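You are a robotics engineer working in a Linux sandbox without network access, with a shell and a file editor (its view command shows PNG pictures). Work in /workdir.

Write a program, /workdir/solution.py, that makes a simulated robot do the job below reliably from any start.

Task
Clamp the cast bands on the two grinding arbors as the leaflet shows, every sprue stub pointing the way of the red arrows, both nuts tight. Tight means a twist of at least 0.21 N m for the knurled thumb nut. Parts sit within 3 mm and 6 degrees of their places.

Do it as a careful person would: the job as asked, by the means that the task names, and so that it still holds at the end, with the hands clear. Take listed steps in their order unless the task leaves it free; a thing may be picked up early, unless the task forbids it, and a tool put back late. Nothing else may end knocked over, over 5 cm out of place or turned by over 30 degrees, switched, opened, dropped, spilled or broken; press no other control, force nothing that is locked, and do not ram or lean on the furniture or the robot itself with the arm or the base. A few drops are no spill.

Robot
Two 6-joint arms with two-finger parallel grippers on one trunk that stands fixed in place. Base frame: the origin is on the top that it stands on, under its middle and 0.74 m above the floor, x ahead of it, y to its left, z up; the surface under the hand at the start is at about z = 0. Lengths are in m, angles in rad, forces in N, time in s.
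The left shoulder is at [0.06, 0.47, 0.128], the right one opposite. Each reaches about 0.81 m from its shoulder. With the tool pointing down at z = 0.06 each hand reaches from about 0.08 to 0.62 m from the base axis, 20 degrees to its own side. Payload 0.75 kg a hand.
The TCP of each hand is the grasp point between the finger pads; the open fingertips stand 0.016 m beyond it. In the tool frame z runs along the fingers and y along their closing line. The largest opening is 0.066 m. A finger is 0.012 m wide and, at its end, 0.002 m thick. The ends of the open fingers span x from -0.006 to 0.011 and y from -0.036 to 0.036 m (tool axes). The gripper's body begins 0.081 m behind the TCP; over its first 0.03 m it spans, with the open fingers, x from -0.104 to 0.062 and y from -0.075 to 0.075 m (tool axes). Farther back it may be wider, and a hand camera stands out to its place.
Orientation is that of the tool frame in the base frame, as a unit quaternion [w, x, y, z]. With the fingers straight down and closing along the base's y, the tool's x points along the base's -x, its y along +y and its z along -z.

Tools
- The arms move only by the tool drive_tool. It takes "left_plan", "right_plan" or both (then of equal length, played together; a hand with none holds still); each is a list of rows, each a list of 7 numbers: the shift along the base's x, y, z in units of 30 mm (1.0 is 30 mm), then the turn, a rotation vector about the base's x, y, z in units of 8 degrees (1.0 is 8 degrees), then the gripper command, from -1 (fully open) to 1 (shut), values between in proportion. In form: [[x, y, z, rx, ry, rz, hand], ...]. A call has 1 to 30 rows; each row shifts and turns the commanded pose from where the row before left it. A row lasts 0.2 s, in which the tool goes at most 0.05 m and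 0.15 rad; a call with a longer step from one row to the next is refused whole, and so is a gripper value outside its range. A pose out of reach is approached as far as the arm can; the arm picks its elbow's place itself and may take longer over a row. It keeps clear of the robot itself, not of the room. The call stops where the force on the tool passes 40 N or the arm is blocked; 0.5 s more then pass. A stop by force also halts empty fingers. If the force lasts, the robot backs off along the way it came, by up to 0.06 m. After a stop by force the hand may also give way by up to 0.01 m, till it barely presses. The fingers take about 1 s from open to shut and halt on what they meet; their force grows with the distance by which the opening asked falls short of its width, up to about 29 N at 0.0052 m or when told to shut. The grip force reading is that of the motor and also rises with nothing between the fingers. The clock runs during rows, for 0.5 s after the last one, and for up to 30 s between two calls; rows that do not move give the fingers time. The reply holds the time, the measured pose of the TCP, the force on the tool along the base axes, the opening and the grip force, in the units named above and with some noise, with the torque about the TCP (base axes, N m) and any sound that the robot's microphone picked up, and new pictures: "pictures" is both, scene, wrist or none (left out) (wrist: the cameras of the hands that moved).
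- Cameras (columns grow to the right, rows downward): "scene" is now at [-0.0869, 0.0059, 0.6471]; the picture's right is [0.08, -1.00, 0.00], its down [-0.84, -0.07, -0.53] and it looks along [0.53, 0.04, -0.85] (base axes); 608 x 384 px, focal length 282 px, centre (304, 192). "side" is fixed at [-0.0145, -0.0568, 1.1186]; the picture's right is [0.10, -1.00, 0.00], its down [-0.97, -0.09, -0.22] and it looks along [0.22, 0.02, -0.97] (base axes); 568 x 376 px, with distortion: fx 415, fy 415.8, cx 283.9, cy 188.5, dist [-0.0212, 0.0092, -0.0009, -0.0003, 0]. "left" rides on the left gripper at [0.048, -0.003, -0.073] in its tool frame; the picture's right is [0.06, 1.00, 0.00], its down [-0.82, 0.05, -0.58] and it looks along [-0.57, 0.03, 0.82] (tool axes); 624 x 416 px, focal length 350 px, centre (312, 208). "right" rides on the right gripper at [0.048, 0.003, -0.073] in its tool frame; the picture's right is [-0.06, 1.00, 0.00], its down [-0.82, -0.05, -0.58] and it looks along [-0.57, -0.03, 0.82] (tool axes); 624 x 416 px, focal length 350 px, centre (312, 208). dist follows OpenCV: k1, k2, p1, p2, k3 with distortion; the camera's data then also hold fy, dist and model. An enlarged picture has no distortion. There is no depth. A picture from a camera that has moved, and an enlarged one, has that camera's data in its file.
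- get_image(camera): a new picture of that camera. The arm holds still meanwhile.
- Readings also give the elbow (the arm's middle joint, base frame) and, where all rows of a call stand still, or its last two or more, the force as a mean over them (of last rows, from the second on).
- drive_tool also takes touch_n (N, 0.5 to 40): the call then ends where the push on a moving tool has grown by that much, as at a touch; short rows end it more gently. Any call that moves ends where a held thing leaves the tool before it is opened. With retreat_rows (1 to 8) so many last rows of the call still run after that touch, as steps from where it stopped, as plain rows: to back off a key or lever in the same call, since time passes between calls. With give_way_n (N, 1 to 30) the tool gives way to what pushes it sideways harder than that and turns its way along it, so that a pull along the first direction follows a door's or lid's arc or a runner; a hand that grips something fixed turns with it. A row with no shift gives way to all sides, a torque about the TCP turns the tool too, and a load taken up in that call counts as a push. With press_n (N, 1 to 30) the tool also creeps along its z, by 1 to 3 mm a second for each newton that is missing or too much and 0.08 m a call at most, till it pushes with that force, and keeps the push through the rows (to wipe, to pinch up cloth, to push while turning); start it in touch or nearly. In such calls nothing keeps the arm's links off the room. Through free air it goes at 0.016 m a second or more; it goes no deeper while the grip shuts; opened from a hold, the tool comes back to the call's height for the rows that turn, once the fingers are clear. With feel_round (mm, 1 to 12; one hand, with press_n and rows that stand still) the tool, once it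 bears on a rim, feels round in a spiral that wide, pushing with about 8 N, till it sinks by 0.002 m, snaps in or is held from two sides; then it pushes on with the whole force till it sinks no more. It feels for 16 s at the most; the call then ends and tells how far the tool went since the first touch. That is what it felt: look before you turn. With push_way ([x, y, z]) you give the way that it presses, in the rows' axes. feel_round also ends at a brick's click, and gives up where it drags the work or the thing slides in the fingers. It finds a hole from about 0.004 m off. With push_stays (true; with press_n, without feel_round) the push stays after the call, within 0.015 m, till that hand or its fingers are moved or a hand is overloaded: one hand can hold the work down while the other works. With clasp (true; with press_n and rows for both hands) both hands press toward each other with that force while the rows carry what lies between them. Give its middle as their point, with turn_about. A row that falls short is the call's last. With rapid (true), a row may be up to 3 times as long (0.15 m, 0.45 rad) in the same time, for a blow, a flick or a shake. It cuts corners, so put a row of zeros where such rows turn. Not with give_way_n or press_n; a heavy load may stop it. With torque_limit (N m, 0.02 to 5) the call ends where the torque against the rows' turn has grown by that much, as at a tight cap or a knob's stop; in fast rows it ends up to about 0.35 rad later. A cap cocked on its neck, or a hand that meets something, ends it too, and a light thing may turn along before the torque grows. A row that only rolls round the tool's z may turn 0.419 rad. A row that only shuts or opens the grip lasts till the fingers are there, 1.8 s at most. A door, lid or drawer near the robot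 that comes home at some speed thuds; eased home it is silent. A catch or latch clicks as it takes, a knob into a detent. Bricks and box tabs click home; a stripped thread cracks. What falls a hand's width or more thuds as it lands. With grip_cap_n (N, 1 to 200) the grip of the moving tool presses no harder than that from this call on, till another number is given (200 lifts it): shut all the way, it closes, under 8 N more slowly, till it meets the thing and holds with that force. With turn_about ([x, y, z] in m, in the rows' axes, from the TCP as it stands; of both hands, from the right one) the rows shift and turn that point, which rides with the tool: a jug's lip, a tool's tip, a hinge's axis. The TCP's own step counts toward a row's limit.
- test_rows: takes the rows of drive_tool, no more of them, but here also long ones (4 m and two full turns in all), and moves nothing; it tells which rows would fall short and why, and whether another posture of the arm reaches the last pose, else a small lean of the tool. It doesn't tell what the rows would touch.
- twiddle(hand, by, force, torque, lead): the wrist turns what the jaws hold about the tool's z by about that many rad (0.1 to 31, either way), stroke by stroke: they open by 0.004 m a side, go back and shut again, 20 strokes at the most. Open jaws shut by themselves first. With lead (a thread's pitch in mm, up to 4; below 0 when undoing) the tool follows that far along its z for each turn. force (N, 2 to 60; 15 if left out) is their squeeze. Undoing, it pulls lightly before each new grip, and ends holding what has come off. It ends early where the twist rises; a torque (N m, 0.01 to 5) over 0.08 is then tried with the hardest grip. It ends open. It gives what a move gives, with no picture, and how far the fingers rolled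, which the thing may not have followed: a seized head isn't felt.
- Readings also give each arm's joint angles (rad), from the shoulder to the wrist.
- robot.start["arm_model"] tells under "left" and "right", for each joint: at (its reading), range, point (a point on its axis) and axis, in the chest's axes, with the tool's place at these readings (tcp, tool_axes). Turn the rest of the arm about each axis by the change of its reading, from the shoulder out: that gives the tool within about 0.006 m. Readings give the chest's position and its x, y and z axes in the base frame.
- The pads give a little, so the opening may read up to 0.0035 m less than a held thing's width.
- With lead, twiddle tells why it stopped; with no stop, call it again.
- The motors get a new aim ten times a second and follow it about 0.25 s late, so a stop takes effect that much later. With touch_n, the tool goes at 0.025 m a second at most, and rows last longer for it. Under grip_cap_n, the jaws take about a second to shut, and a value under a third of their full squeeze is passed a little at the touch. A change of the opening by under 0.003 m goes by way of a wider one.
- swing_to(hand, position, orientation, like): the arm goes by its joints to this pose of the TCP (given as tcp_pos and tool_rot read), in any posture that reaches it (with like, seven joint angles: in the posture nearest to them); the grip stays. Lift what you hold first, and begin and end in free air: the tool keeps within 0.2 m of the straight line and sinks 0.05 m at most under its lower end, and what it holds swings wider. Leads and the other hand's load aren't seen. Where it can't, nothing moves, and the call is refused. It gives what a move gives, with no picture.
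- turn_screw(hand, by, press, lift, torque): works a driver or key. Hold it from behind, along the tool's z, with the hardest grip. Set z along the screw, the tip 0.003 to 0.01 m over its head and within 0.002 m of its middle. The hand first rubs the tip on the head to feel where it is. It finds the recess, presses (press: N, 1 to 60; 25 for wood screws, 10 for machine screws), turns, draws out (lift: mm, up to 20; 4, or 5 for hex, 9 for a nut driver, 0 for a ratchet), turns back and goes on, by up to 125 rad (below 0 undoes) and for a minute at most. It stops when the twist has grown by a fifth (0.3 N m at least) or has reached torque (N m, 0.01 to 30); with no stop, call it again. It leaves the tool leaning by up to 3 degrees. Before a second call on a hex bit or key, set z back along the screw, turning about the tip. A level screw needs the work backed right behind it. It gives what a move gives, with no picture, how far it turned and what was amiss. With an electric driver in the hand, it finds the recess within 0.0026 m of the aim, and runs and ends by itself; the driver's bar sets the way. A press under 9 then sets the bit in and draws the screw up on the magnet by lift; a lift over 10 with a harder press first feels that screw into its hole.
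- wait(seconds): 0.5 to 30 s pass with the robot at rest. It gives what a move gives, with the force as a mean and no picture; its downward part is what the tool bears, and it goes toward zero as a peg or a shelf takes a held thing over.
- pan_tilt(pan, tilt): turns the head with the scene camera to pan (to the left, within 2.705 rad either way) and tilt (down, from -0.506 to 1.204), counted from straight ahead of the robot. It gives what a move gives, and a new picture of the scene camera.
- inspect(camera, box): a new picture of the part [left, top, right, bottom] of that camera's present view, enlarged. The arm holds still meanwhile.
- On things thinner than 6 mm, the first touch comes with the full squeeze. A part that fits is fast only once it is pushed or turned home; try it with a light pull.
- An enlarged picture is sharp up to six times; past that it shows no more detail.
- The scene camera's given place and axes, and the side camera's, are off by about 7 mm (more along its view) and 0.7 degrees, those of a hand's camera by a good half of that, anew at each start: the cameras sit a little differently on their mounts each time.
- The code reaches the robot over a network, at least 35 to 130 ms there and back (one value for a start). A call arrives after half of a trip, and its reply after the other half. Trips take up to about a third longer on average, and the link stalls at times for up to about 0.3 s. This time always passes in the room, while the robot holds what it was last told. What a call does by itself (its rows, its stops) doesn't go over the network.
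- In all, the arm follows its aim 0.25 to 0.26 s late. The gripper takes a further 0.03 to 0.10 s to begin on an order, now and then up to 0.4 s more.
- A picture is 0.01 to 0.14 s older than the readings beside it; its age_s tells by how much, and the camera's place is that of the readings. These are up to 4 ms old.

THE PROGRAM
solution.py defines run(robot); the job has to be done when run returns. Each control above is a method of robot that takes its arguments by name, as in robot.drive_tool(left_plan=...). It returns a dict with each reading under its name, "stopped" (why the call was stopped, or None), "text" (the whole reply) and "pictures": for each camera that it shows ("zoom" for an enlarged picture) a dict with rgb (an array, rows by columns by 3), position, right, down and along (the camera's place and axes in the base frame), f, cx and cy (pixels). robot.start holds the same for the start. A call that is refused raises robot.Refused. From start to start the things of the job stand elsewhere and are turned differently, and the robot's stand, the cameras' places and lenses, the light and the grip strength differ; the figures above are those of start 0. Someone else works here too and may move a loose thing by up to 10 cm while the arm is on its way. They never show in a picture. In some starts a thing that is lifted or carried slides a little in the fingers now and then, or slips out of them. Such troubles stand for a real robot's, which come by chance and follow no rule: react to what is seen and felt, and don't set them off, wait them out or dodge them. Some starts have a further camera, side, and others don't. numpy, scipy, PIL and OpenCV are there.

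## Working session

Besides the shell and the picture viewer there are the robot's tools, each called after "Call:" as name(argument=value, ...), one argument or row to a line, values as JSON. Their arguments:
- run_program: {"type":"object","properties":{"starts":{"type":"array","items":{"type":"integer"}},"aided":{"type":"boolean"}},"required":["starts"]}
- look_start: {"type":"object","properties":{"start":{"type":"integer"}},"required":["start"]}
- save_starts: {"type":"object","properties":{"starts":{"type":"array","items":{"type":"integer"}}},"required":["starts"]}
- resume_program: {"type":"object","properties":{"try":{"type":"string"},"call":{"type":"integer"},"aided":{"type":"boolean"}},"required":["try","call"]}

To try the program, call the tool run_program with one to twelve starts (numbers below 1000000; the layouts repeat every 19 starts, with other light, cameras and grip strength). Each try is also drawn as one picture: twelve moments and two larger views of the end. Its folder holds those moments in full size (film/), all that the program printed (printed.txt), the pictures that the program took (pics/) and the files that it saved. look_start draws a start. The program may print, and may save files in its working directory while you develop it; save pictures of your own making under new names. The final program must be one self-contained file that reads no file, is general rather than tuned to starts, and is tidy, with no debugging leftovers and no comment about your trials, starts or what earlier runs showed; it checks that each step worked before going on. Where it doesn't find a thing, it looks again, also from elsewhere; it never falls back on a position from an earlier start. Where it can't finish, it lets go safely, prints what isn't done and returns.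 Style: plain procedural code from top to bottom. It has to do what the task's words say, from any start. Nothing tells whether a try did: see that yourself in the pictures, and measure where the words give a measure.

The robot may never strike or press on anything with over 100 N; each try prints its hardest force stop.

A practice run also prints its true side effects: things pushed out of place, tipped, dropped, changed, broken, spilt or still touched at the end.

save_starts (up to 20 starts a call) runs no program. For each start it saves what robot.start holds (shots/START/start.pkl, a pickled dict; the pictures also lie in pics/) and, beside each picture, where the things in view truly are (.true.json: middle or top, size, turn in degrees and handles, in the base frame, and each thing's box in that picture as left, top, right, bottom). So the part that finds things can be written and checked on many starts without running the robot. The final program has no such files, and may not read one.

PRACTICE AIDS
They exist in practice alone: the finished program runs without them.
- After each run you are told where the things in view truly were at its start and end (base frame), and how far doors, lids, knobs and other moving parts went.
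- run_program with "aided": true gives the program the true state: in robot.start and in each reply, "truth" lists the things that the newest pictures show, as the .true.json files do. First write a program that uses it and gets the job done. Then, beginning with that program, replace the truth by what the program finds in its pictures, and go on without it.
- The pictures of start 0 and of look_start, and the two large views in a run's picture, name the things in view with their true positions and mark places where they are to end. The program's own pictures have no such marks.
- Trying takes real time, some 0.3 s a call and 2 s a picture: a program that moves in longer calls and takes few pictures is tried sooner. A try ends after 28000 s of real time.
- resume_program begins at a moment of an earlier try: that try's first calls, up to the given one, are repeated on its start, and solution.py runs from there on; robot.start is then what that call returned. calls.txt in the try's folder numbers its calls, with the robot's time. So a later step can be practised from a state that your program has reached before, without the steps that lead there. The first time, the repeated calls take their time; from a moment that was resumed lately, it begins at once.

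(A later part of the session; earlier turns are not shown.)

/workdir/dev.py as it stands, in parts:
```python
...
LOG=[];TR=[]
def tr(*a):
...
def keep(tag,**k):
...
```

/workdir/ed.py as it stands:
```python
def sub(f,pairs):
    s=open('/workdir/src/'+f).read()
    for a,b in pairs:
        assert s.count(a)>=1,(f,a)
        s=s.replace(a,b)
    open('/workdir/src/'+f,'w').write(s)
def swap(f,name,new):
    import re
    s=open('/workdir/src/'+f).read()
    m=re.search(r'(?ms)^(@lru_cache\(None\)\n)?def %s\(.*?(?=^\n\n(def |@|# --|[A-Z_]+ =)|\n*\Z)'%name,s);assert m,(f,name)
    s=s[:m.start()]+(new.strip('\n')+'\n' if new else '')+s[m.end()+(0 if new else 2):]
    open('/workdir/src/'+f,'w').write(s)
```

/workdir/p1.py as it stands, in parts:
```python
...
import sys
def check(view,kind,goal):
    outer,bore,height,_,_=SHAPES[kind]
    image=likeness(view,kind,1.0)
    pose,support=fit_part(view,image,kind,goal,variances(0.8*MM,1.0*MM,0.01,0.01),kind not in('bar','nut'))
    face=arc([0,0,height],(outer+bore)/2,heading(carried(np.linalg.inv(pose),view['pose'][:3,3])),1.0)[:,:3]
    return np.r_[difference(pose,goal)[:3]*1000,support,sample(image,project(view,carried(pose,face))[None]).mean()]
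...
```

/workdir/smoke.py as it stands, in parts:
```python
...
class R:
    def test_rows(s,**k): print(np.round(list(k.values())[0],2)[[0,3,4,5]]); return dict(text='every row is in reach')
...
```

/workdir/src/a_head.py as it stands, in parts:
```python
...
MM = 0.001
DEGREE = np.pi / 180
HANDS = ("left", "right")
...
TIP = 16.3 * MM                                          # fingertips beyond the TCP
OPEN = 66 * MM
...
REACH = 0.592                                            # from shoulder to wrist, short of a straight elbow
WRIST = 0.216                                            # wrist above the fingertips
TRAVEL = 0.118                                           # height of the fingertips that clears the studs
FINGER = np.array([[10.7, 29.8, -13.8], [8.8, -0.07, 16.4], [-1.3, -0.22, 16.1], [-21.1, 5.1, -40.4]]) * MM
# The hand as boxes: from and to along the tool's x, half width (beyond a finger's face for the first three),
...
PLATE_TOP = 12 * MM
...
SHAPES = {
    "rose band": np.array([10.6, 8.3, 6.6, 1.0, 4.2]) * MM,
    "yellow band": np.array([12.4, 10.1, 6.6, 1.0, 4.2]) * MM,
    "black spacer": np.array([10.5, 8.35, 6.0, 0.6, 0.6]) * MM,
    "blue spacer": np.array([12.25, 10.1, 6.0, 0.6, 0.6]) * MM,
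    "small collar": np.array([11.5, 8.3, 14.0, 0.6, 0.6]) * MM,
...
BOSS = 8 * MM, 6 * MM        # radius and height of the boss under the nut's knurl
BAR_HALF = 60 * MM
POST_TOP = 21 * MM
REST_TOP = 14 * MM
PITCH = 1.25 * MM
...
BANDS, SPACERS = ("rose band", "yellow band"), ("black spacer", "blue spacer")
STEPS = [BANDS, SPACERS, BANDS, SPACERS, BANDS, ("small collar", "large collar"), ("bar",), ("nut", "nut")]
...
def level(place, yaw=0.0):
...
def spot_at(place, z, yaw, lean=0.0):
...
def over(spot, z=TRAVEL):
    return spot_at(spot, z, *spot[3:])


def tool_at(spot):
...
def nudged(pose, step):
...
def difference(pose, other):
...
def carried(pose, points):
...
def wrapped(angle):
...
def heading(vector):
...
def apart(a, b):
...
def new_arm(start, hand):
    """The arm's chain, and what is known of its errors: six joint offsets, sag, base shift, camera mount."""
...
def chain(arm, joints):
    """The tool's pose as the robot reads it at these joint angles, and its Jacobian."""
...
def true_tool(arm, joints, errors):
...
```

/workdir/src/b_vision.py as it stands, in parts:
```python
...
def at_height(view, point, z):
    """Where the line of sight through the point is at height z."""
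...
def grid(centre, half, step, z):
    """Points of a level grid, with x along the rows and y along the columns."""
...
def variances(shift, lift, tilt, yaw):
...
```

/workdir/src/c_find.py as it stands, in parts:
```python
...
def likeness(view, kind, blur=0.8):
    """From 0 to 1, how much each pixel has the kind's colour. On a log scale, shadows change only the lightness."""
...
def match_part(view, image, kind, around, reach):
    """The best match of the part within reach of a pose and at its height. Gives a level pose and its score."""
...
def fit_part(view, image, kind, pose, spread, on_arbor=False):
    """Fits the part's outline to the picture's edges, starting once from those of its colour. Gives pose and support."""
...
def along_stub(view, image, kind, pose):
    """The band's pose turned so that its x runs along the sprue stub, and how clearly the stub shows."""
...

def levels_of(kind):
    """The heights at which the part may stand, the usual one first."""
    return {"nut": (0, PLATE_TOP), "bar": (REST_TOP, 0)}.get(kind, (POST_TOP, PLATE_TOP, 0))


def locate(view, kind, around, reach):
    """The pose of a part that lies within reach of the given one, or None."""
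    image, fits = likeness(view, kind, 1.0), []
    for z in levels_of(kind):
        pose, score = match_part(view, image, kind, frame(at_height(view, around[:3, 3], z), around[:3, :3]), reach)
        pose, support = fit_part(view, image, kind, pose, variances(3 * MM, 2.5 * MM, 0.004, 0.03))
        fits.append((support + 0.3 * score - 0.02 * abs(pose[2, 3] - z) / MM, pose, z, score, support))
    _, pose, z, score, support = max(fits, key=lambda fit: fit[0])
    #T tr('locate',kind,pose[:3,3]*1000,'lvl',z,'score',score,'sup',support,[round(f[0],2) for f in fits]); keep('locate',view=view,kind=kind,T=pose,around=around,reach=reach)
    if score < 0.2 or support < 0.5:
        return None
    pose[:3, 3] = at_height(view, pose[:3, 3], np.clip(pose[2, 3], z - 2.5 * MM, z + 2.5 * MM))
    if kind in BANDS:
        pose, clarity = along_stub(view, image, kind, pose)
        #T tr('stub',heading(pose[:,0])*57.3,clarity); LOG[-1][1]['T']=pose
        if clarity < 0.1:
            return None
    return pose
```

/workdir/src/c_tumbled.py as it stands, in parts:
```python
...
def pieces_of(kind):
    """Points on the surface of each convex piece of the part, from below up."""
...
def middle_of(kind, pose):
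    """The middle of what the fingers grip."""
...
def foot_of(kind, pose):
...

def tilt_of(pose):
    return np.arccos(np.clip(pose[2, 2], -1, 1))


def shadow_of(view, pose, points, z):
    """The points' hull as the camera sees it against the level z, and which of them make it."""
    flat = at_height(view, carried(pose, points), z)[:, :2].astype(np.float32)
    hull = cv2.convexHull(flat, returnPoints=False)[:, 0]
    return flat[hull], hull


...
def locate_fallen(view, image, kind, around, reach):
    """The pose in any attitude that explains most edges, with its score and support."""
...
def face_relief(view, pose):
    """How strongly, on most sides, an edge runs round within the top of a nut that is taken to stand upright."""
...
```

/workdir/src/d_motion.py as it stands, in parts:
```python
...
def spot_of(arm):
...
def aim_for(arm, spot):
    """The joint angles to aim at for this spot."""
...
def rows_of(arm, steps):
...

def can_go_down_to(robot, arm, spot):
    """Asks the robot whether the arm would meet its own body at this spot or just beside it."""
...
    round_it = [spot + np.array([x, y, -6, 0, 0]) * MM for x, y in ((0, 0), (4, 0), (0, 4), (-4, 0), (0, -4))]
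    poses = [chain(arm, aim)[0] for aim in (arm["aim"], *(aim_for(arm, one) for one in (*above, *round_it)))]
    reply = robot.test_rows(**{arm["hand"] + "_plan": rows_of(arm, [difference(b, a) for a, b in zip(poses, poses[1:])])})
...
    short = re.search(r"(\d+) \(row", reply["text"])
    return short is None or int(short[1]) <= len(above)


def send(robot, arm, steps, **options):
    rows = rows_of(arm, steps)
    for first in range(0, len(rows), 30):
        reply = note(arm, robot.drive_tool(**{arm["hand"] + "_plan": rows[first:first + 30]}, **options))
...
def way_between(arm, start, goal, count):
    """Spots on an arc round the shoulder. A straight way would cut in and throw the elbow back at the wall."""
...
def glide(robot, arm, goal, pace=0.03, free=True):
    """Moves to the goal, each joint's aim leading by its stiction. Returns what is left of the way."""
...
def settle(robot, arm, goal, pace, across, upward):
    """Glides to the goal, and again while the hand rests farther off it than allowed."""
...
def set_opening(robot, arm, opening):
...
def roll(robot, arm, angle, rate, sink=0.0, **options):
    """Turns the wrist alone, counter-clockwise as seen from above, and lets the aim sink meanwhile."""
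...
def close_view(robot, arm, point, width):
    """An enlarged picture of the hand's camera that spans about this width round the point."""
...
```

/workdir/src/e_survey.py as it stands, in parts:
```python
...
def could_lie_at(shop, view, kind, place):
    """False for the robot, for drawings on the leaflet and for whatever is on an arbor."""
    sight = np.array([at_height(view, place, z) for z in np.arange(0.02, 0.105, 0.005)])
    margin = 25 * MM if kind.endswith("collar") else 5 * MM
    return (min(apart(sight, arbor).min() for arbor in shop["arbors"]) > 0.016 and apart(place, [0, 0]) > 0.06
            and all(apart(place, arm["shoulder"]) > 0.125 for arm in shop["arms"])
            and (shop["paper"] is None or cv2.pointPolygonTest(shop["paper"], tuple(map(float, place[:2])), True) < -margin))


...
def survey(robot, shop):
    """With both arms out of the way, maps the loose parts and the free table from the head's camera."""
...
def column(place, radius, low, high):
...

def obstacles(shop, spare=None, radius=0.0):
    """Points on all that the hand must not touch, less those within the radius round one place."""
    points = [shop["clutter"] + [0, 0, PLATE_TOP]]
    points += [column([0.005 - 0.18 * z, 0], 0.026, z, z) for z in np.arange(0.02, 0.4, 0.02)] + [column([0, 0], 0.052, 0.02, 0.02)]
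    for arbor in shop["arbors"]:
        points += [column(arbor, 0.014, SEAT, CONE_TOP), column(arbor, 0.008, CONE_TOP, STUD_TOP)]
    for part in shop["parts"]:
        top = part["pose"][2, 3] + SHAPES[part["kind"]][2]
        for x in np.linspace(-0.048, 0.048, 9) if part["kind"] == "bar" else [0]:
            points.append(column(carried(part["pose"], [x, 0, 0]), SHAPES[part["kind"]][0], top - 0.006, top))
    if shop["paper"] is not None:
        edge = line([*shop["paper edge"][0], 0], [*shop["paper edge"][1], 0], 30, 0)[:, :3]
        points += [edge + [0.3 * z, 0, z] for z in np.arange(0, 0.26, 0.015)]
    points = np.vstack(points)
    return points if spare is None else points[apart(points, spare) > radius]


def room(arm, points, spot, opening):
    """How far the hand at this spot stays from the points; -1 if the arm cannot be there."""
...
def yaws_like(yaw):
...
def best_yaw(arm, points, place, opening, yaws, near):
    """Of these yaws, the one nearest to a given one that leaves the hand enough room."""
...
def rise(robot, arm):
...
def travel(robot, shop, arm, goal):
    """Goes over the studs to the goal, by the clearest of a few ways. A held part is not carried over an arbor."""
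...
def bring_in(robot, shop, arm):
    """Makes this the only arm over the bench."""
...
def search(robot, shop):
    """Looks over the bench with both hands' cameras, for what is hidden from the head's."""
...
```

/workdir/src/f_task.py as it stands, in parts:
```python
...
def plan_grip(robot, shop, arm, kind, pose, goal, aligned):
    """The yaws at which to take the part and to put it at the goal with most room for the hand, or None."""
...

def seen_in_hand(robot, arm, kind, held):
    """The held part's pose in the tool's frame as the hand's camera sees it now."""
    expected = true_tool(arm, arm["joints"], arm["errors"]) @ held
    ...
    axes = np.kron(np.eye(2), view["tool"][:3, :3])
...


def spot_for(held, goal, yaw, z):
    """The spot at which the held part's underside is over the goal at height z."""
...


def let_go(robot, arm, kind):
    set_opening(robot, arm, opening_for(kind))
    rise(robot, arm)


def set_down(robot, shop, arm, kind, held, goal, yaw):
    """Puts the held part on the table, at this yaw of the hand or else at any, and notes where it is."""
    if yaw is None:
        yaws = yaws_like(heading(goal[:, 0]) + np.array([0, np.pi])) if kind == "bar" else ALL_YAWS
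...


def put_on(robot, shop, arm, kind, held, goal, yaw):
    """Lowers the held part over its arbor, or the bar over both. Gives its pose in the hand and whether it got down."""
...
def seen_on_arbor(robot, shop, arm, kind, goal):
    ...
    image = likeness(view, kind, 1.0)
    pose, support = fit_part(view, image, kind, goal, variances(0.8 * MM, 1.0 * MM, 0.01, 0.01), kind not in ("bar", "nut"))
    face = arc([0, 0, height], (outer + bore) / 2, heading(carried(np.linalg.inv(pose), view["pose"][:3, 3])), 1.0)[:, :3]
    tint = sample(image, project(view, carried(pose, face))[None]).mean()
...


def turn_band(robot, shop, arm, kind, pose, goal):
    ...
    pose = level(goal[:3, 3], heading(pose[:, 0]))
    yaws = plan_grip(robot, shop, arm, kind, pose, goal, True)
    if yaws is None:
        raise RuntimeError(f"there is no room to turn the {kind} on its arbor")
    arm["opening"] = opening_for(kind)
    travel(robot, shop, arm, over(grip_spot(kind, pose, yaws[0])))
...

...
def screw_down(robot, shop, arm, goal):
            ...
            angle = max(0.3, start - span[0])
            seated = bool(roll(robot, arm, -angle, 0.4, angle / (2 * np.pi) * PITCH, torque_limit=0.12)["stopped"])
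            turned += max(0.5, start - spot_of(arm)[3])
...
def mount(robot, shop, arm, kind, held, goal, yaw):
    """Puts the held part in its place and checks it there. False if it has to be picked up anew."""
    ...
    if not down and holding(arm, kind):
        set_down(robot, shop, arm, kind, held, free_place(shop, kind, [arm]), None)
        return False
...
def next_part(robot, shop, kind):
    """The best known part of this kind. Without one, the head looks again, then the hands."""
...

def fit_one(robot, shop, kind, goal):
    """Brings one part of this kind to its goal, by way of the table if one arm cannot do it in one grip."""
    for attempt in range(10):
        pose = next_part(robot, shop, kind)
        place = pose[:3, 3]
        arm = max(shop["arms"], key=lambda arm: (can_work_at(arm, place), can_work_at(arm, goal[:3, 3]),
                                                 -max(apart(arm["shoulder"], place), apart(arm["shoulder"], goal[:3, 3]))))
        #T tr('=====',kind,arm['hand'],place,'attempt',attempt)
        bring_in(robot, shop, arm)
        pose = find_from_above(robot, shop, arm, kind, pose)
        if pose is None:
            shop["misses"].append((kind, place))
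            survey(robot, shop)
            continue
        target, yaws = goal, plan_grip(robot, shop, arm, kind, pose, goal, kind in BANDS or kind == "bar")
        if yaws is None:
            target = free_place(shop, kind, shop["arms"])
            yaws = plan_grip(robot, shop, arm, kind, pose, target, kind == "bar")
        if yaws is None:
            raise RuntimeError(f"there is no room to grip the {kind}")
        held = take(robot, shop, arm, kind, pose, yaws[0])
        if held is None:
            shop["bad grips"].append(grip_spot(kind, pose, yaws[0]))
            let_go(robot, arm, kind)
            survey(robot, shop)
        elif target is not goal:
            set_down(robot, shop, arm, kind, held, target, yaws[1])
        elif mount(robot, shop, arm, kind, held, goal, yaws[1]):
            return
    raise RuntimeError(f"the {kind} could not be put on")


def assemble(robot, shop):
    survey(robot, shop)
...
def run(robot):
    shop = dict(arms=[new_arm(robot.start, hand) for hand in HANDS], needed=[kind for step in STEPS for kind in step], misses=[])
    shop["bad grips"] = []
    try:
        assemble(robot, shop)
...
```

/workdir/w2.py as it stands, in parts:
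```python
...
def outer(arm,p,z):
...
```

View /workdir/v/a.png

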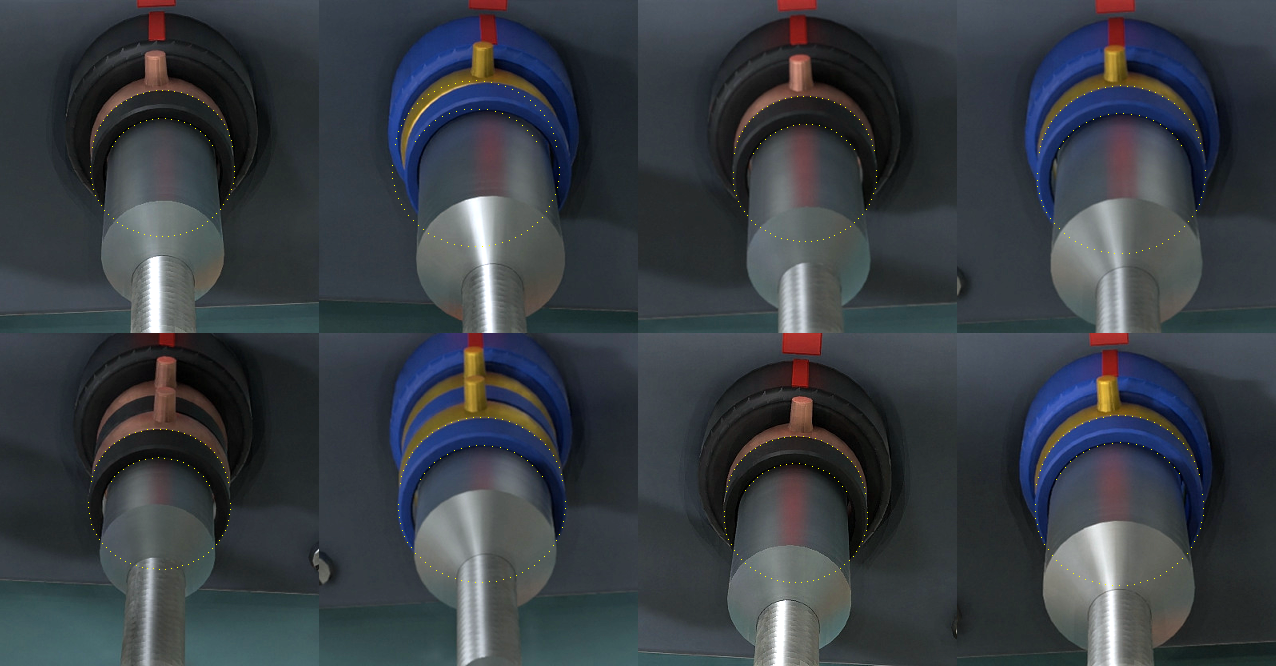

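```bash
cd /workdir && grep -h -B1 -A1 "torque grew" runs/016_*/trace.txt runs/014_*/trace.txt | grep -E "^stroke|grew" | sed -E 's/ +/ /g; s/stopped in (row [0-9]+).*/\1/' | cut -c1-110 | paste - - - | cut -c1-230; grep -h "^wring" runs/016_*/trace.txt
python3 - <<'E'
from ed import *
s=open('/workdir/src/c_find.py').read()
i=s.index('def levels_of');open('/workdir/src/c_find.py','w').write(s[:i])
t=open('/workdir/src/c_tumbled.py').read()
t=t.rstrip('\n')+'''


def levels_of(kind):
    """The heights at which the part may stand, the usual one first."""
    return {"nut": (0, PLATE_TOP), "bar": (REST_TOP, 0)}.get(kind, (POST_TOP, PLATE_TOP, 0))


def locate_upright(view, image, kind, around, reach):
    """The level pose that fits the part best, with its score and support."""
    half, fits = np.array([0, 0, SHAPES[kind][2] / 2]), []
    for z in levels_of(kind):
        start = level(at_height(view, carried(around, half), z + half[2]) - half, heading(around[:, 0]))
        pose, score = match_part(view, image, kind, start, reach)
        pose, support = fit_part(view, image, kind, pose, variances(3 * MM, 2.5 * MM, 0.004, 0.03))
        usual = abs(z - around[2, 3]) < 5 * MM
        merit = support + 0.3 * score - 0.02 * abs(pose[2, 3] - z) / MM + 0.08 * usual
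        pose[:3, 3] = at_height(view, pose[:3, 3], np.clip(pose[2, 3], z - 2.5 * MM, z + 2.5 * MM))
        fits.append((merit, pose, score, support))
    return max(fits, key=lambda fit: fit[0])[1:]


def locate(view, kind, around, reach):
    """The pose of a part that lies within reach of the given one, or None."""
    image = likeness(view, kind, 1.0)
    pose, score, support = locate_upright(view, image, kind, around, reach)
    if kind == "nut" and face_relief(view, pose) > 0.07:
        support = 0
    #T tr('upright',kind,pose[:3,3]*1000,'score',score,'sup',support)
    if support < 0.8:
        fallen, fallen_score, fallen_support = locate_fallen(view, image, kind, middle_of(kind, around), reach)
        #T tr('fallen',middle_of(kind,fallen)*1000,'tilt',tilt_of(fallen)*57.3,heading(fallen[:,2])*57.3,'foot',foot_of(kind,fallen)*1000,'score',fallen_score,'sup',fallen_support)
        if support < 0.5 or (kind != "nut" and tilt_of(fallen) > FALLEN and fallen_support > support + 0.05):
            pose, score, support = fallen, fallen_score, fallen_support
    #T keep('locate',view=view,kind=kind,T=pose,around=around,reach=reach)
    if score < 0.2 or support < 0.45 or not -0.02 < foot_of(kind, pose) < 0.04:
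        return None
    if kind in BANDS and lies_flat(kind, pose):
        pose, clarity = along_stub(view, image, kind, pose)
        #T tr('stub',heading(pose[:,0])*57.3,clarity); LOG[-1][1]['T']=pose
        if clarity < 0.1:
            return None
    return pose


'''
t=t.replace('''def shadow_of(''','''def lies_flat(kind, pose):
    return tilt_of(pose) < (3 if kind == "bar" else 10) * DEGREE


def shadow_of(''')
open('/workdir/src/c_tumbled.py','w').write(t)
sub('a_head.py',[("BAR_HALF = 60 * MM\n","BAR_HALF = 60 * MM\nFALLEN = 25 * DEGREE         # a part tilted by more has to be righted\n"),
("FINGER = np.array","LEANS = -42 * DEGREE, 36 * DEGREE                        # how far the hand can lean just over the table\nFINGER = np.array"),
("    return spot_at(spot, z, *spot[3:])","    return spot_at(spot, z, spot[3], spot[4] if z < TRAVEL else 0)")])
swap('d_motion.py','can_go_down_to','''
def can_go_down_to(robot, arm, spot):
    """Checks the joints' ranges, and asks the robot whether the arm would meet its own body at or just beside the spot."""
    above = way_between(arm, spot_of(arm), over(spot, TRAVEL + 0.05), 4)
    round_it = [spot + np.array([x, y, -6, 0, 0]) * MM for x, y in ((0, 0), (4, 0), (0, 4), (-4, 0), (0, -4))]
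    aims = [aim_for(arm, one) for one in (*above, *round_it)]
    if aims[-1][4] < 0.35 or np.any(np.abs(aims[-1] - arm["range"].mean(1)) > np.ptp(arm["range"], axis=1) / 2 - 0.05):
        return False
    poses = [chain(arm, aim)[0] for aim in (arm["aim"], *aims)]
    reply = robot.test_rows(**{arm["hand"] + "_plan": rows_of(arm, [difference(b, a) for a, b in zip(poses, poses[1:])])})
    #T if 'fall short' in reply['text']: tr('test',spot*[1000,1000,1000,57.3,57.3],reply['text'][20:110])
    short = re.search(r"(\\d+) \\(row", reply["text"])
    return short is None or int(short[1]) <= len(above)
''')
sub('e_survey.py',[('apart(place, arm["shoulder"]) > 0.125','apart(place, arm["shoulder"]) > 0.17'),
('''    for part in shop["parts"]:
        top =''','''    points += [column(place, 0.011, POST_TOP, POST_TOP) for place in shop["posts"]]
    for part in shop["parts"]:
        top ='''),
('''def obstacles(shop, spare=None, radius=0.0):''','''def obstacles(shop, spare=None, radius=0.0):'''),
])
E
cat > /tmp/new_f.py <<'E'
# ---------------------------------------------------------------- planning a grip

ALL_YAWS = np.arange(-270, 271, 10) * DEGREE


def opening_for(kind):
    return 2 * SHAPES[kind][0] + 12 * MM


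def kept_above(spot, floor):
    """The spot, raised if need be so that the fingertips stay over the floor."""
    return over(spot, max(spot[2], floor + 0.7 * MM + FINGER[1, 0] * max(0, -np.sin(spot[4]))))


def grip_spot(kind, pose, yaw, lean=0.0):
    """Where the fingertips grip the part. The pads' middle is a little off the wrist's axis; a nut goes on the axis."""
    off, depth = (0, 4.5 * MM) if kind == "nut" else (3 * MM, 2.5 * MM * (1 + np.sin(tilt_of(pose))))
    place = middle_of(kind, pose) + tool_at([0, 0, 0, yaw, lean])[:3, :3] @ [-off, 0, depth]
    return kept_above(np.r_[place, yaw, lean], foot_of(kind, pose))


def can_work_at(arm, place):
    return np.linalg.norm([*place[:2], TRAVEL + WRIST] - arm["shoulder"]) < REACH - 0.004


def room_to_grip(shop, arm, kind, pose):
    """A function of yaw and lean that tells how much room the hand has on its way down to the part."""
    points = obstacles(shop, middle_of(kind, pose), 0.075 if kind == "bar" and pose[2, 3] < 0.05 else SHAPES[kind][0] + 0.008)
    points = points[points[:, 2] > foot_of(kind, pose) + 4 * MM]

    @lru_cache(None)
    def clearance(yaw, lean=0.0):
        spot = grip_spot(kind, pose, yaw, lean)
        return min(room(arm, points, one, opening_for(kind)) for one in (spot, over(spot)))
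    return clearance


def failures_near(shop, pose, yaw):
    return sum(apart(spot, pose[:3, 3]) < 0.015 and abs(wrapped(spot[3] - yaw)) < 0.4 for spot in shop["bad grips"])


def plan_carry(robot, shop, arm, kind, pose, target, aligned):
    """How to take the part and put it at the target with most room for the upright hand, or None."""
    ends = pose, target
    rooms, tested = [room_to_grip(shop, arm, kind, end) for end in ends], {}
    stub = kind in BANDS and lies_flat(kind, pose)
    offsets = np.array([0, 180] if kind == "bar" else range(0, 360, 10)) * DEGREE
    now, plans = spot_of(arm)[3], []
    for offset in offsets[np.abs(np.sin(offsets)) < 0.8] if stub else offsets:
        turns = heading(target[:, 0]) + offset + np.array([0, np.pi] if kind == "bar" else [0])
        for take in yaws_like(heading(pose[:, 0]) + offset):
            bother = abs(take - now) + 10 * (stub * np.sin(offset) ** 2 + failures_near(shop, pose, take))
            for put in yaws_like(turns) if aligned else ALL_YAWS:
                clear, effort = min(rooms[0](take), rooms[1](put)), bother + abs(put - take) + abs(put)
                if clear > 2 * MM:
                    plans.append((min(clear, 0.015) + 0.1 * min(rooms[1](put), 0.015) - 0.0005 * effort, take, put))
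    for merit, *yaws in sorted(plans, reverse=True):
        for end, yaw in enumerate(yaws):
            if (end, yaw) not in tested:
                tested[end, yaw] = can_go_down_to(robot, arm, grip_spot(kind, ends[end], yaw))
            if not tested[end, yaw]:
                break
        else:
            #T tr('plan',np.degrees(yaws),merit,rooms[0](yaws[0]),rooms[1](yaws[1]))
            return dict(take=(yaws[0], 0), target=target, put=(yaws[1], 0))
    return None


def free_place(shop, kind, arms):
    """A level pose on the bare table, with room round it, that these arms reach."""
    points = obstacles(shop)
    points = points[points[:, 2] < 0.13]
    margins = np.where(points[:, 2] > 0.04, 0.03, 0)
    places = [p for p in grid([0.2, 0], (0.14, 0.16), 0.008, 0).reshape(-1, 3) if all(can_work_at(arm, p) for arm in arms)]
    poses = [level(p, yaw) for p in places for yaw in ((0, np.pi / 2) if kind == "bar" else (0,))]
    body = np.c_[np.linspace(-0.05, 0.05, 5), np.zeros((5, 2))] if kind == "bar" else np.zeros((1, 3))
    gaps = [min(0.06, *((apart(points, p) - margins).min() for p in carried(pose, body)))
            - 0.01 * apart(pose[:3, 3], shop["plate"][:3, 3]) for pose in poses]
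    #T tr('free',poses[np.argmax(gaps)][:3,3]*1000,max(gaps))
    if max(gaps) < 0.02:
        raise RuntimeError(f"there is no free place to set the {kind} down")
    return poses[np.argmax(gaps)]


def can_lean(robot, arm, spot):
    """A leaning hand keeps its wrist over the bench, away from the walls."""
    wrist = carried(tool_at(spot), [0, 0, TIP - WRIST])
    return 0.05 < wrist[0] < 0.43 and abs(wrist[1]) < 0.46 and can_go_down_to(robot, arm, spot)


def leaning_place(robot, shop, arm, lean):
    """A spot just over the bare table at which the hand has room to lean so."""
    points, now, options = obstacles(shop), spot_of(arm), []
    for place in grid([0.22, 0.14 * arm["side"]], (0.18, 0.28), 0.02, 0).reshape(-1, 3):
        gap = apart(points, place).min()
        if gap > 0.035 and can_work_at(arm, place) and apart(place, arm["shoulder"]) > 0.22:
            for spot in (spot_at(place, 0.004, yaw, lean) for yaw in ALL_YAWS[::3]):
                clear = min(room(arm, points, one, OPEN) for one in (spot, over(spot)))
                effort = apart(place, now) + apart(place, shop["plate"][:3, 3]) + 0.05 * abs(spot[3] - now[3])
                if clear > 8 * MM:
                    options.append((min(clear, 0.018) + 0.2 * min(gap, 0.06) - 0.005 * effort, spot))
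    for merit, spot in sorted(options, key=lambda option: -option[0]):
        if can_lean(robot, arm, spot):
            #T tr('leaning place',spot*[1000,1000,1000,57.3,57.3],merit,len(options))
            return spot
    raise RuntimeError("there is no free place to right a fallen part")


def plan_righting(robot, shop, arm, kind, pose):
    """How to grip a fallen part across its level diameter and set it down nearer upright, or None.

    A nut that lies on its head needs a lean at both ends. Without room for that, it is only carried to the open.
    """
    tilt, way = tilt_of(pose), heading(pose[:, 2])
    on_head, clearance, now = tilt > 115 * DEGREE, room_to_grip(shop, arm, kind, pose), spot_of(arm)[3]
    yaws = ALL_YAWS if tilt > np.pi - FALLEN / 2 else yaws_like(way + np.add.outer([0, np.pi], np.array([0, -12, 12]) * DEGREE))
    options = []
    for yaw in yaws:
        turn = -np.sign(np.cos(yaw - way)) * tilt
        for lean in (0, LEANS[int(turn < 0)]) if on_head else (0,):
            effort = abs(yaw - now) + 10 * failures_near(shop, pose, yaw) + 20 * abs(np.sin(yaw - way) * np.sin(tilt))
            if clearance(yaw, lean) > (8 * MM if lean else 0.5 * MM):
                options.append((min(clearance(yaw, lean), 0.015) + abs(lean) - 0.0005 * effort, yaw, lean, turn))
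    for merit, yaw, lean, turn in sorted(options, reverse=True):
        if (can_lean if lean else can_go_down_to)(robot, arm, grip_spot(kind, pose, yaw, lean)):
            put_lean = np.clip(lean + turn, *LEANS)
            spot = leaning_place(robot, shop, arm, put_lean)
            #T tr('righting',np.degrees([yaw,lean,turn,put_lean]),merit)
            return dict(take=(yaw, lean), target=level([*spot[:2], 0]), put=(spot[3], 0 if on_head and not lean else put_lean))
    return None


def plan_move(robot, shop, arm, kind, pose, goal):
    """The next move of the part: to its goal if one grip can do that, else to the table. None if there is no room."""
    if kind != "bar" and tilt_of(pose) > FALLEN:
        return plan_righting(robot, shop, arm, kind, pose)
    plan = plan_carry(robot, shop, arm, kind, pose, goal, kind in BANDS or kind == "bar") if lies_flat(kind, pose) else None
    return plan or plan_carry(robot, shop, arm, kind, pose, free_place(shop, kind, shop["arms"]), kind == "bar")


# ---------------------------------------------------------------- taking and setting down

def look_at(robot, arm, kind, pose, reach):
    width = 2 * reach + (0.1 if kind == "bar" else 0.036)
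    return locate(close_view(robot, arm, middle_of(kind, pose), width), kind, pose, reach)


def find_from_above(robot, shop, arm, kind, pose):
    """Looks for the part near this pose from over it, and if need be once more from another side."""
    yaws = yaws_like(heading(pose[:, 0]) + np.array([0, np.pi])) if kind == "bar" else ALL_YAWS
    points = obstacles(shop)
    for attempt in range(2):
        yaw = best_yaw(arm, points[points[:, 2] > 0.04], np.r_[pose[:2, 3], 0.04], opening_for(kind), yaws, spot_of(arm)[3])
        if room(arm, points, spot_at(pose[:, 3], TRAVEL, yaw), arm["opening"]) < 3 * MM:
            break
        travel(robot, shop, arm, spot_at(pose[:, 3], TRAVEL, yaw))
        seen = look_at(robot, arm, kind, pose, 0.028)
        if seen is not None:
            return seen
        yaws = yaws[np.abs(wrapped(yaws - yaw)) > 1.5]
    return None


def approach(robot, shop, arm, kind, pose, goal):
    """Brings the open hand close over the part and looks again, planning anew if it lies otherwise than it seemed.

    Gives the part's pose and the plan, or None for both.
    """
    for attempt in range(3):
        plan = plan_move(robot, shop, arm, kind, pose, goal)
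        if plan is None:
            break
        spot = grip_spot(kind, pose, *plan["take"])
        if abs(spot[3] - spot_of(arm)[3]) > 0.05 or attempt > 0:
            rise(robot, arm)
            travel(robot, shop, arm, over(spot))
        arm["opening"] = opening_for(kind)
        glide(robot, arm, over(spot, max(top_of(kind, pose), max(levels_of(kind)) + SHAPES[kind][2]) + 0.014), 0.02)
        before, pose = pose, look_at(robot, arm, kind, pose, 0.009 if lies_flat(kind, pose) else 0.014)
        if pose is None:
            break
        agreement = pose[:3, 2] @ before[:3, 2]
        same_attitude = (agreement if kind == "nut" else abs(agreement)) > np.cos(12 * DEGREE)
        if attempt == 2 or (same_attitude and abs(foot_of(kind, pose) - foot_of(kind, before)) < 7 * MM):
            if (kind in BANDS and lies_flat(kind, pose) and lies_flat(kind, before)) or kind == "bar":
                plan["take"] = plan["take"][0] + wrapped(2 * (heading(pose[:, 0]) - heading(before[:, 0]))) / 2, 0
            if plan["target"] is not goal or tilt_of(pose) < FALLEN:
                return pose, plan
    return None, None


def holding(arm, kind):
    return arm["opening"] == 0 and arm["gap"] > 2 * SHAPES[kind][0] - 3.3 * MM


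def close_on(robot, arm, kind, pose, yaw, lean=0.0):
    """Comes down round the part and grips it. Gives its pose in the tool's frame, or None."""
    spot = grip_spot(kind, pose, yaw, lean)
    left = settle(robot, arm, over(spot, top_of(kind, pose) + 0.002), 0.008, 2.5 * MM, 2.5 * MM)
    if np.abs(left[:3]).max() < 5 * MM:
        left = settle(robot, arm, spot, 0.004, 1.5 * MM, 0.9 * MM)
    if np.abs(left[:3]).max() > (3 if lies_flat(kind, pose) else 5) * MM:
        return None
    held = np.linalg.inv(true_tool(arm, arm["joints"], arm["errors"])) @ pose
    held[1, 3] -= middle_of(kind, held)[1]
    set_opening(robot, arm, 0)
    widest = 2 * SHAPES[kind][0] + (1.3 if lies_flat(kind, pose) else 6 if kind in BANDS else 2.5) * MM
    return held if holding(arm, kind) and arm["gap"] < widest else None


def take(robot, arm, kind, pose, yaw, lean):
    """Grips and lifts the part. Gives its pose in the tool's frame, or None."""
    held = close_on(robot, arm, kind, pose, yaw, lean)
    if held is not None:
        glide(robot, arm, spot_of(arm) + [0, 0, 0.016, 0, 0], 0.005, free=False)
        rise(robot, arm)
    return held if holding(arm, kind) else None


def topple_bar(robot, shop, arm, pose):
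    """Pushes a bar that stands on its edge over with one of the open fingers."""
    points, middle = obstacles(shop, pose[:3, 3], 0.075), middle_of("bar", pose)
    z = top_of("bar", pose) - 0.007
    yaw = best_yaw(arm, points, [*middle[:2], z], OPEN, yaws_like(heading(pose[:, 0]) + np.array([0, np.pi])), spot_of(arm)[3])
    spot, across = spot_at(middle, z, yaw), np.array([-np.sin(yaw), np.cos(yaw), 0, 0, 0])
    push = max((spot + side * 0.03 * across for side in (-1, 1)), key=lambda end: room(arm, points, end, 0.04))
    arm["opening"] = 0.04
    rise(robot, arm)
    travel(robot, shop, arm, over(spot))
    glide(robot, arm, over(spot, z + 0.025), 0.02)
    middle = middle_of("bar", pose)
    for end in (spot, push):
        glide(robot, arm, end, 0.005, free=False)
    rise(robot, arm)


E
python3 - <<'E'
s=open('/workdir/src/f_task.py').read()
i=s.index('def seen_in_hand')
open('/workdir/src/f_task.py','w').write(open('/tmp/new_f.py').read()+s[i:])
from ed import *
sub('f_task.py',[('''    middle = middle_of("bar", pose)
    for end''','''    for end''')])
sub('c_tumbled.py',[('def tilt_of(','''def top_of(kind, pose):
    return carried(pose, np.vstack(pieces_of(kind)))[:, 2].max()


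def tilt_of(''')])
swap('f_task.py','spot_for','''
def spot_for(held, goal, yaw, z, lean=0.0):
    """The spot at which the middle of the held part's underside is over the goal at height z."""
    return np.r_[[*goal[:2, 3], z] - (tool_at([0, 0, 0, yaw, lean]) @ held)[:3, 3], yaw, lean]
''')
swap('f_task.py','set_down','''
def set_down(robot, shop, arm, kind, held, target, yaw, lean=0.0):
    """Puts the held part on the table and notes where it is."""
    hanging = tool_at([0, 0, 0, yaw, lean]) @ held
    spot = kept_above(spot_for(held, target, yaw, hanging[2, 3] - foot_of(kind, hanging) + 0.001, lean), 0)
    travel(robot, shop, arm, over(spot))
    for rest, pace in ((0.02, 0.02), (0, 0.004)):
        if holding(arm, kind):
            glide(robot, arm, over(spot, spot[2] + rest), pace, free=rest > 0)
    if holding(arm, kind):
        pose = true_tool(arm, arm["joints"], arm["errors"]) @ held
        place = [*middle_of(kind, pose)[:2], 0]
        shop["parts"].append(dict(kind=kind, pose=level(place, heading(pose[:, 0])), score=2, worth=2))
    let_go(robot, arm, kind)


def put_aside(robot, shop, arm, kind, held):
    target = free_place(shop, kind, [arm])
    yaws = yaws_like(heading(target[:, 0]) + np.array([0, np.pi])) if kind == "bar" else ALL_YAWS
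    yaw = best_yaw(arm, obstacles(shop), target[:3, 3], opening_for(kind), yaws, spot_of(arm)[3])
    set_down(robot, shop, arm, kind, held, target, yaw)
''')
swap('f_task.py','let_go','''
def let_go(robot, arm, kind):
    """Opens the fingers and rises, a leaning hand at first without righting itself."""
    set_opening(robot, arm, opening_for(kind))
    if abs(spot_of(arm)[4]) > 0.1:
        glide(robot, arm, spot_of(arm) + [0, 0, 0.03, 0, 0], 0.01)
    rise(robot, arm)
''')
sub('f_task.py',[("def put_on(","# ---------------------------------------------------------------- stacking\n\ndef put_on("),
('''set_down(robot, shop, arm, kind, held, free_place(shop, kind, [arm]), None)''','''put_aside(robot, shop, arm, kind, held)'''),
('''    yaws = plan_grip(robot, shop, arm, kind, pose, goal, True)
    if yaws is None:
        raise RuntimeError(f"there is no room to turn the {kind} on its arbor")
''','''    plan = plan_carry(robot, shop, arm, kind, pose, goal, True)
    if plan is None:
        raise RuntimeError(f"there is no room to turn the {kind} on its arbor")
    yaws = plan["take"][0], plan["put"][0]
'''),
('''    pose, support = fit_part(view, image, kind, goal, variances(0.8 * MM, 1.0 * MM, 0.01, 0.01), kind not in ("bar", "nut"))
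''','''    starts = [nudged(goal, np.array([x, y, 0, 0, 0, 0]) * MM) for x, y in product((0, -1.2, 1.2), repeat=2)]
    pose, support = max((fit_part(view, image, kind, start, variances(0.8 * MM, 1.0 * MM, 0.01, 0.01), kind not in ("bar", "nut"))
                         for start in starts), key=lambda fit: fit[1])
'''),
('''            seated = bool(roll(robot, arm, -angle, 0.4, angle''','''            rate = 0.4 if turned + angle < 5.2 * 2 * np.pi else 0.14
            seated = bool(roll(robot, arm, -angle, rate, angle'''),
('''    shop = dict(arms=[new_arm(robot.start, hand) for hand in HANDS], needed=[kind for step in STEPS for kind in step], misses=[])
    shop["bad grips"] = []
''','''    shop = {"arms": [new_arm(robot.start, hand) for hand in HANDS], "needed": [kind for step in STEPS for kind in step],
            "misses": [], "bad grips": [], "posts": []}
'''),
])
swap('f_task.py','fit_one','''
def fit_one(robot, shop, kind, goal):
    """Brings one part of this kind to its goal, by way of the table if it has fallen or one grip cannot do it."""
    for attempt in range(20):
        pose = next_part(robot, shop, kind)
        place = pose[:3, 3]
        arm = max(shop["arms"], key=lambda arm: (can_work_at(arm, place), can_work_at(arm, goal[:3, 3]),
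                                                 -max(apart(arm["shoulder"], place), apart(arm["shoulder"], goal[:3, 3]))))
        #T tr('=====',kind,arm['hand'],place,'attempt',attempt)
        bring_in(robot, shop, arm)
        pose = find_from_above(robot, shop, arm, kind, pose)
        if pose is not None and kind == "bar" and tilt_of(pose) > 2 * FALLEN:
            topple_bar(robot, shop, arm, pose)
            continue
        if pose is not None:
            pose, plan = approach(robot, shop, arm, kind, pose, goal)
        if pose is None:
            shop["misses"].append((kind, place))
            survey(robot, shop)
            continue
        if lies_flat(kind, pose) and abs(pose[2, 3] - POST_TOP) < 4 * MM:
            shop["posts"].append(pose[:3, 3])
        held = take(robot, arm, kind, pose, *plan["take"])
        if held is None:
            shop["bad grips"].append(grip_spot(kind, pose, *plan["take"]))
            let_go(robot, arm, kind)
            survey(robot, shop)
        elif plan["target"] is not goal:
            set_down(robot, shop, arm, kind, held, plan["target"], *plan["put"])
        elif mount(robot, shop, arm, kind, held, goal, plan["put"][0]):
            return
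    raise RuntimeError(f"the {kind} could not be put on")
''')
E
./build.sh dev; tail -c 300 src/c_find.py; sed -i 's/^def check(view,kind,goal):/def check(view,kind,goal):/; s/    pose,support=fit_part(view,image,kind,goal,variances(0.8\*MM,1.0\*MM,0.01,0.01),kind not in(.bar.,.nut.))/    pose,support=max((fit_part(view,image,kind,nudged(goal,np.array([x,y,0,0,0,0])*MM),variances(0.8*MM,1.0*MM,0.01,0.01),kind not in("bar","nut")) for x,y in product((0,-1.2,1.2),repeat=2)),key=lambda f:f[1])/' p1.py;  python3 p1.py 016_start1 016_start4 016_start8 016_start12 016_start16 016_start18
```

```text
 #464 645.3 drive r F [-2.2, -6.9, -3.9] T -0.32 gap 0.026 32.5 row 15	stroke [258.1352 1.2736 84.3119 -57.9396] 6.5415	 #429 593.0 drive r F [0.2, -3.1, 2.4] T -0.12 gap 0.0219 19.9 row 8
stroke [170.5548 1.1295 87.2668 98.7853] 7.0556	 #530 744.5 drive r F [-0.4, 1.7, -0.2] T -0.28 gap 0.0247 20.2 row 15	stroke [164.9534 -65.1034 86.6515 -60.0124] 6.5556
 #458 681.0 drive r F [0.5, 8.9, 0.6] T 0.1 gap 0.0167 32.3 row 15	stroke [154.9862 14.1857 89.0629 -59.8594] 6.5513	 #430 642.6 drive l F [0.0, -1.1, 1.2] T -0.24 gap 0.0259 33.2 row 7
stroke [118.8139 63.4339 87.2148 -60.598 ] 7.5235	 #547 817.0 drive l F [-0.5, 1.9, -3.1] T -0.3 gap 0.0263 33.0 row 3	stroke [118.2106 -20.7782 87.5731 68.6227] 5.8135
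 #476 746.7 drive l F [-1.6, 0.6, 1.1] T -0.22 gap 0.0259 28.8 row 5	stroke [203.2663 94.4884 79.6567 11.6394]	 #524 841.8 drive l F [1.2, -2.2, 1.0] T -0.13 gap 0.0259 29.5 row 15
stroke [ 203.8194 12.9934 90.3322 -213.6678]	 #448 666.1 drive l F [0.0, 4.5, 6.6] T -0.36 gap 0.0251 21.9 row 9	stroke [217.1883 70.9737 78.8469 -66.2325]
 #511 789.4 drive l F [0.1, 2.9, 0.3] T -0.23 gap 0.0261 21.9 row 4	stroke [218.6527 -18.9023 79.7088 28.5786]	
wring 0.14 [0.   0.43]
wring 0.09 [0.   0.03 0.07 0.13 0.17 0.28 0.3  0.31]
wring 0.13 [0.   0.07 0.09 0.12 0.13 0.16 0.19 0.16 0.21 0.18 0.2  0.2  0.24]
wring 0.1 [0.   0.21 0.17 0.12 0.17 0.1 ]
wring 0.09 [ 0.   -0.02  0.09  0.11  0.12  0.18  0.2   0.24  0.31]
wring 0.09 [0.   0.54]
wring 0.15 [0.   0.1  0.11 0.17 0.18 0.22 0.26 0.29 0.28 0.28 0.32]
wring 0.13 [0.   0.14 0.23 0.23 0.28 0.3  0.24 0.28 0.32]
1673 solution.py
.mean(0)
    contrast = np.minimum(middle - strips[:2].mean(0), middle - strips[5:].mean(0))
    contrast = ndimage.gaussian_filter1d(contrast * np.all([in_sight(view, p) for p in pixels[1:-1]], (0, 1)), 2, mode="wrap")
    return pose @ level([0, 0, 0], angles[contrast.argmax()]), contrast.max()


NEG black spacer   15 [-2.25 -0.97 -2.4   0.71  0.02] [ 1.62  0.95 -0.52  0.84  0.45]
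NEG blue spacer    15 [-2.43 -0.6  -2.93  0.6   0.  ] [ 0.36  1.19 -1.34  0.89  0.  ]
NEG large collar   15 [-1.65 -1.11 -0.86  0.37  0.11] [2.08 1.14 1.08 0.71 0.71]
NEG nut+4          6 [-0.76 -0.72  2.52  0.84  0.6 ] [-0.12  0.83  3.67  0.98  0.92]
NEG rose band      11 [-2.64 -0.65 -1.5   0.48  0.02] [-0.51  0.8   0.68  0.89  0.04]
NEG small collar   15 [-2.51 -1.61 -1.12  0.35  0.01] [2.28 1.8  0.79 0.57 0.46]
NEG yellow band    11 [-2.26 -0.63 -2.29  0.62  0.  ] [-0.07  1.44  0.01  0.92  0.  ]
bar                4 [-1.12 -1.37 -1.72  0.55  0.52] [ 0.5   1.12 -0.17  0.86  0.93]
black spacer       11 [-1.38 -1.06  0.03  0.87  0.41] [0.87 0.73 1.62 0.97 0.78]
blue spacer        11 [-0.65 -0.68  0.07  0.92  0.76] [0.87 1.67 1.44 1.   0.96]
large collar       4 [-1.43 -0.3   1.51  0.89  0.75] [-1.19  0.44  2.84  0.98  0.86]
nut                6 [-1.1  -0.72 -1.21  0.82  0.6 ] [-0.36  0.79 -0.03  0.99  0.92]
rose band          15 [-1.38 -0.99  0.56  0.89  0.8 ] [0.16 0.88 2.   0.97 0.94]
small collar       4 [-1.56 -0.66  1.64  0.83  0.58] [-0.86  0.28  3.06  0.97  0.7 ]
yellow band        15 [-0.99 -0.61 -0.29  0.87  0.85] [1.44 1.07 2.3  1.   0.95]
```

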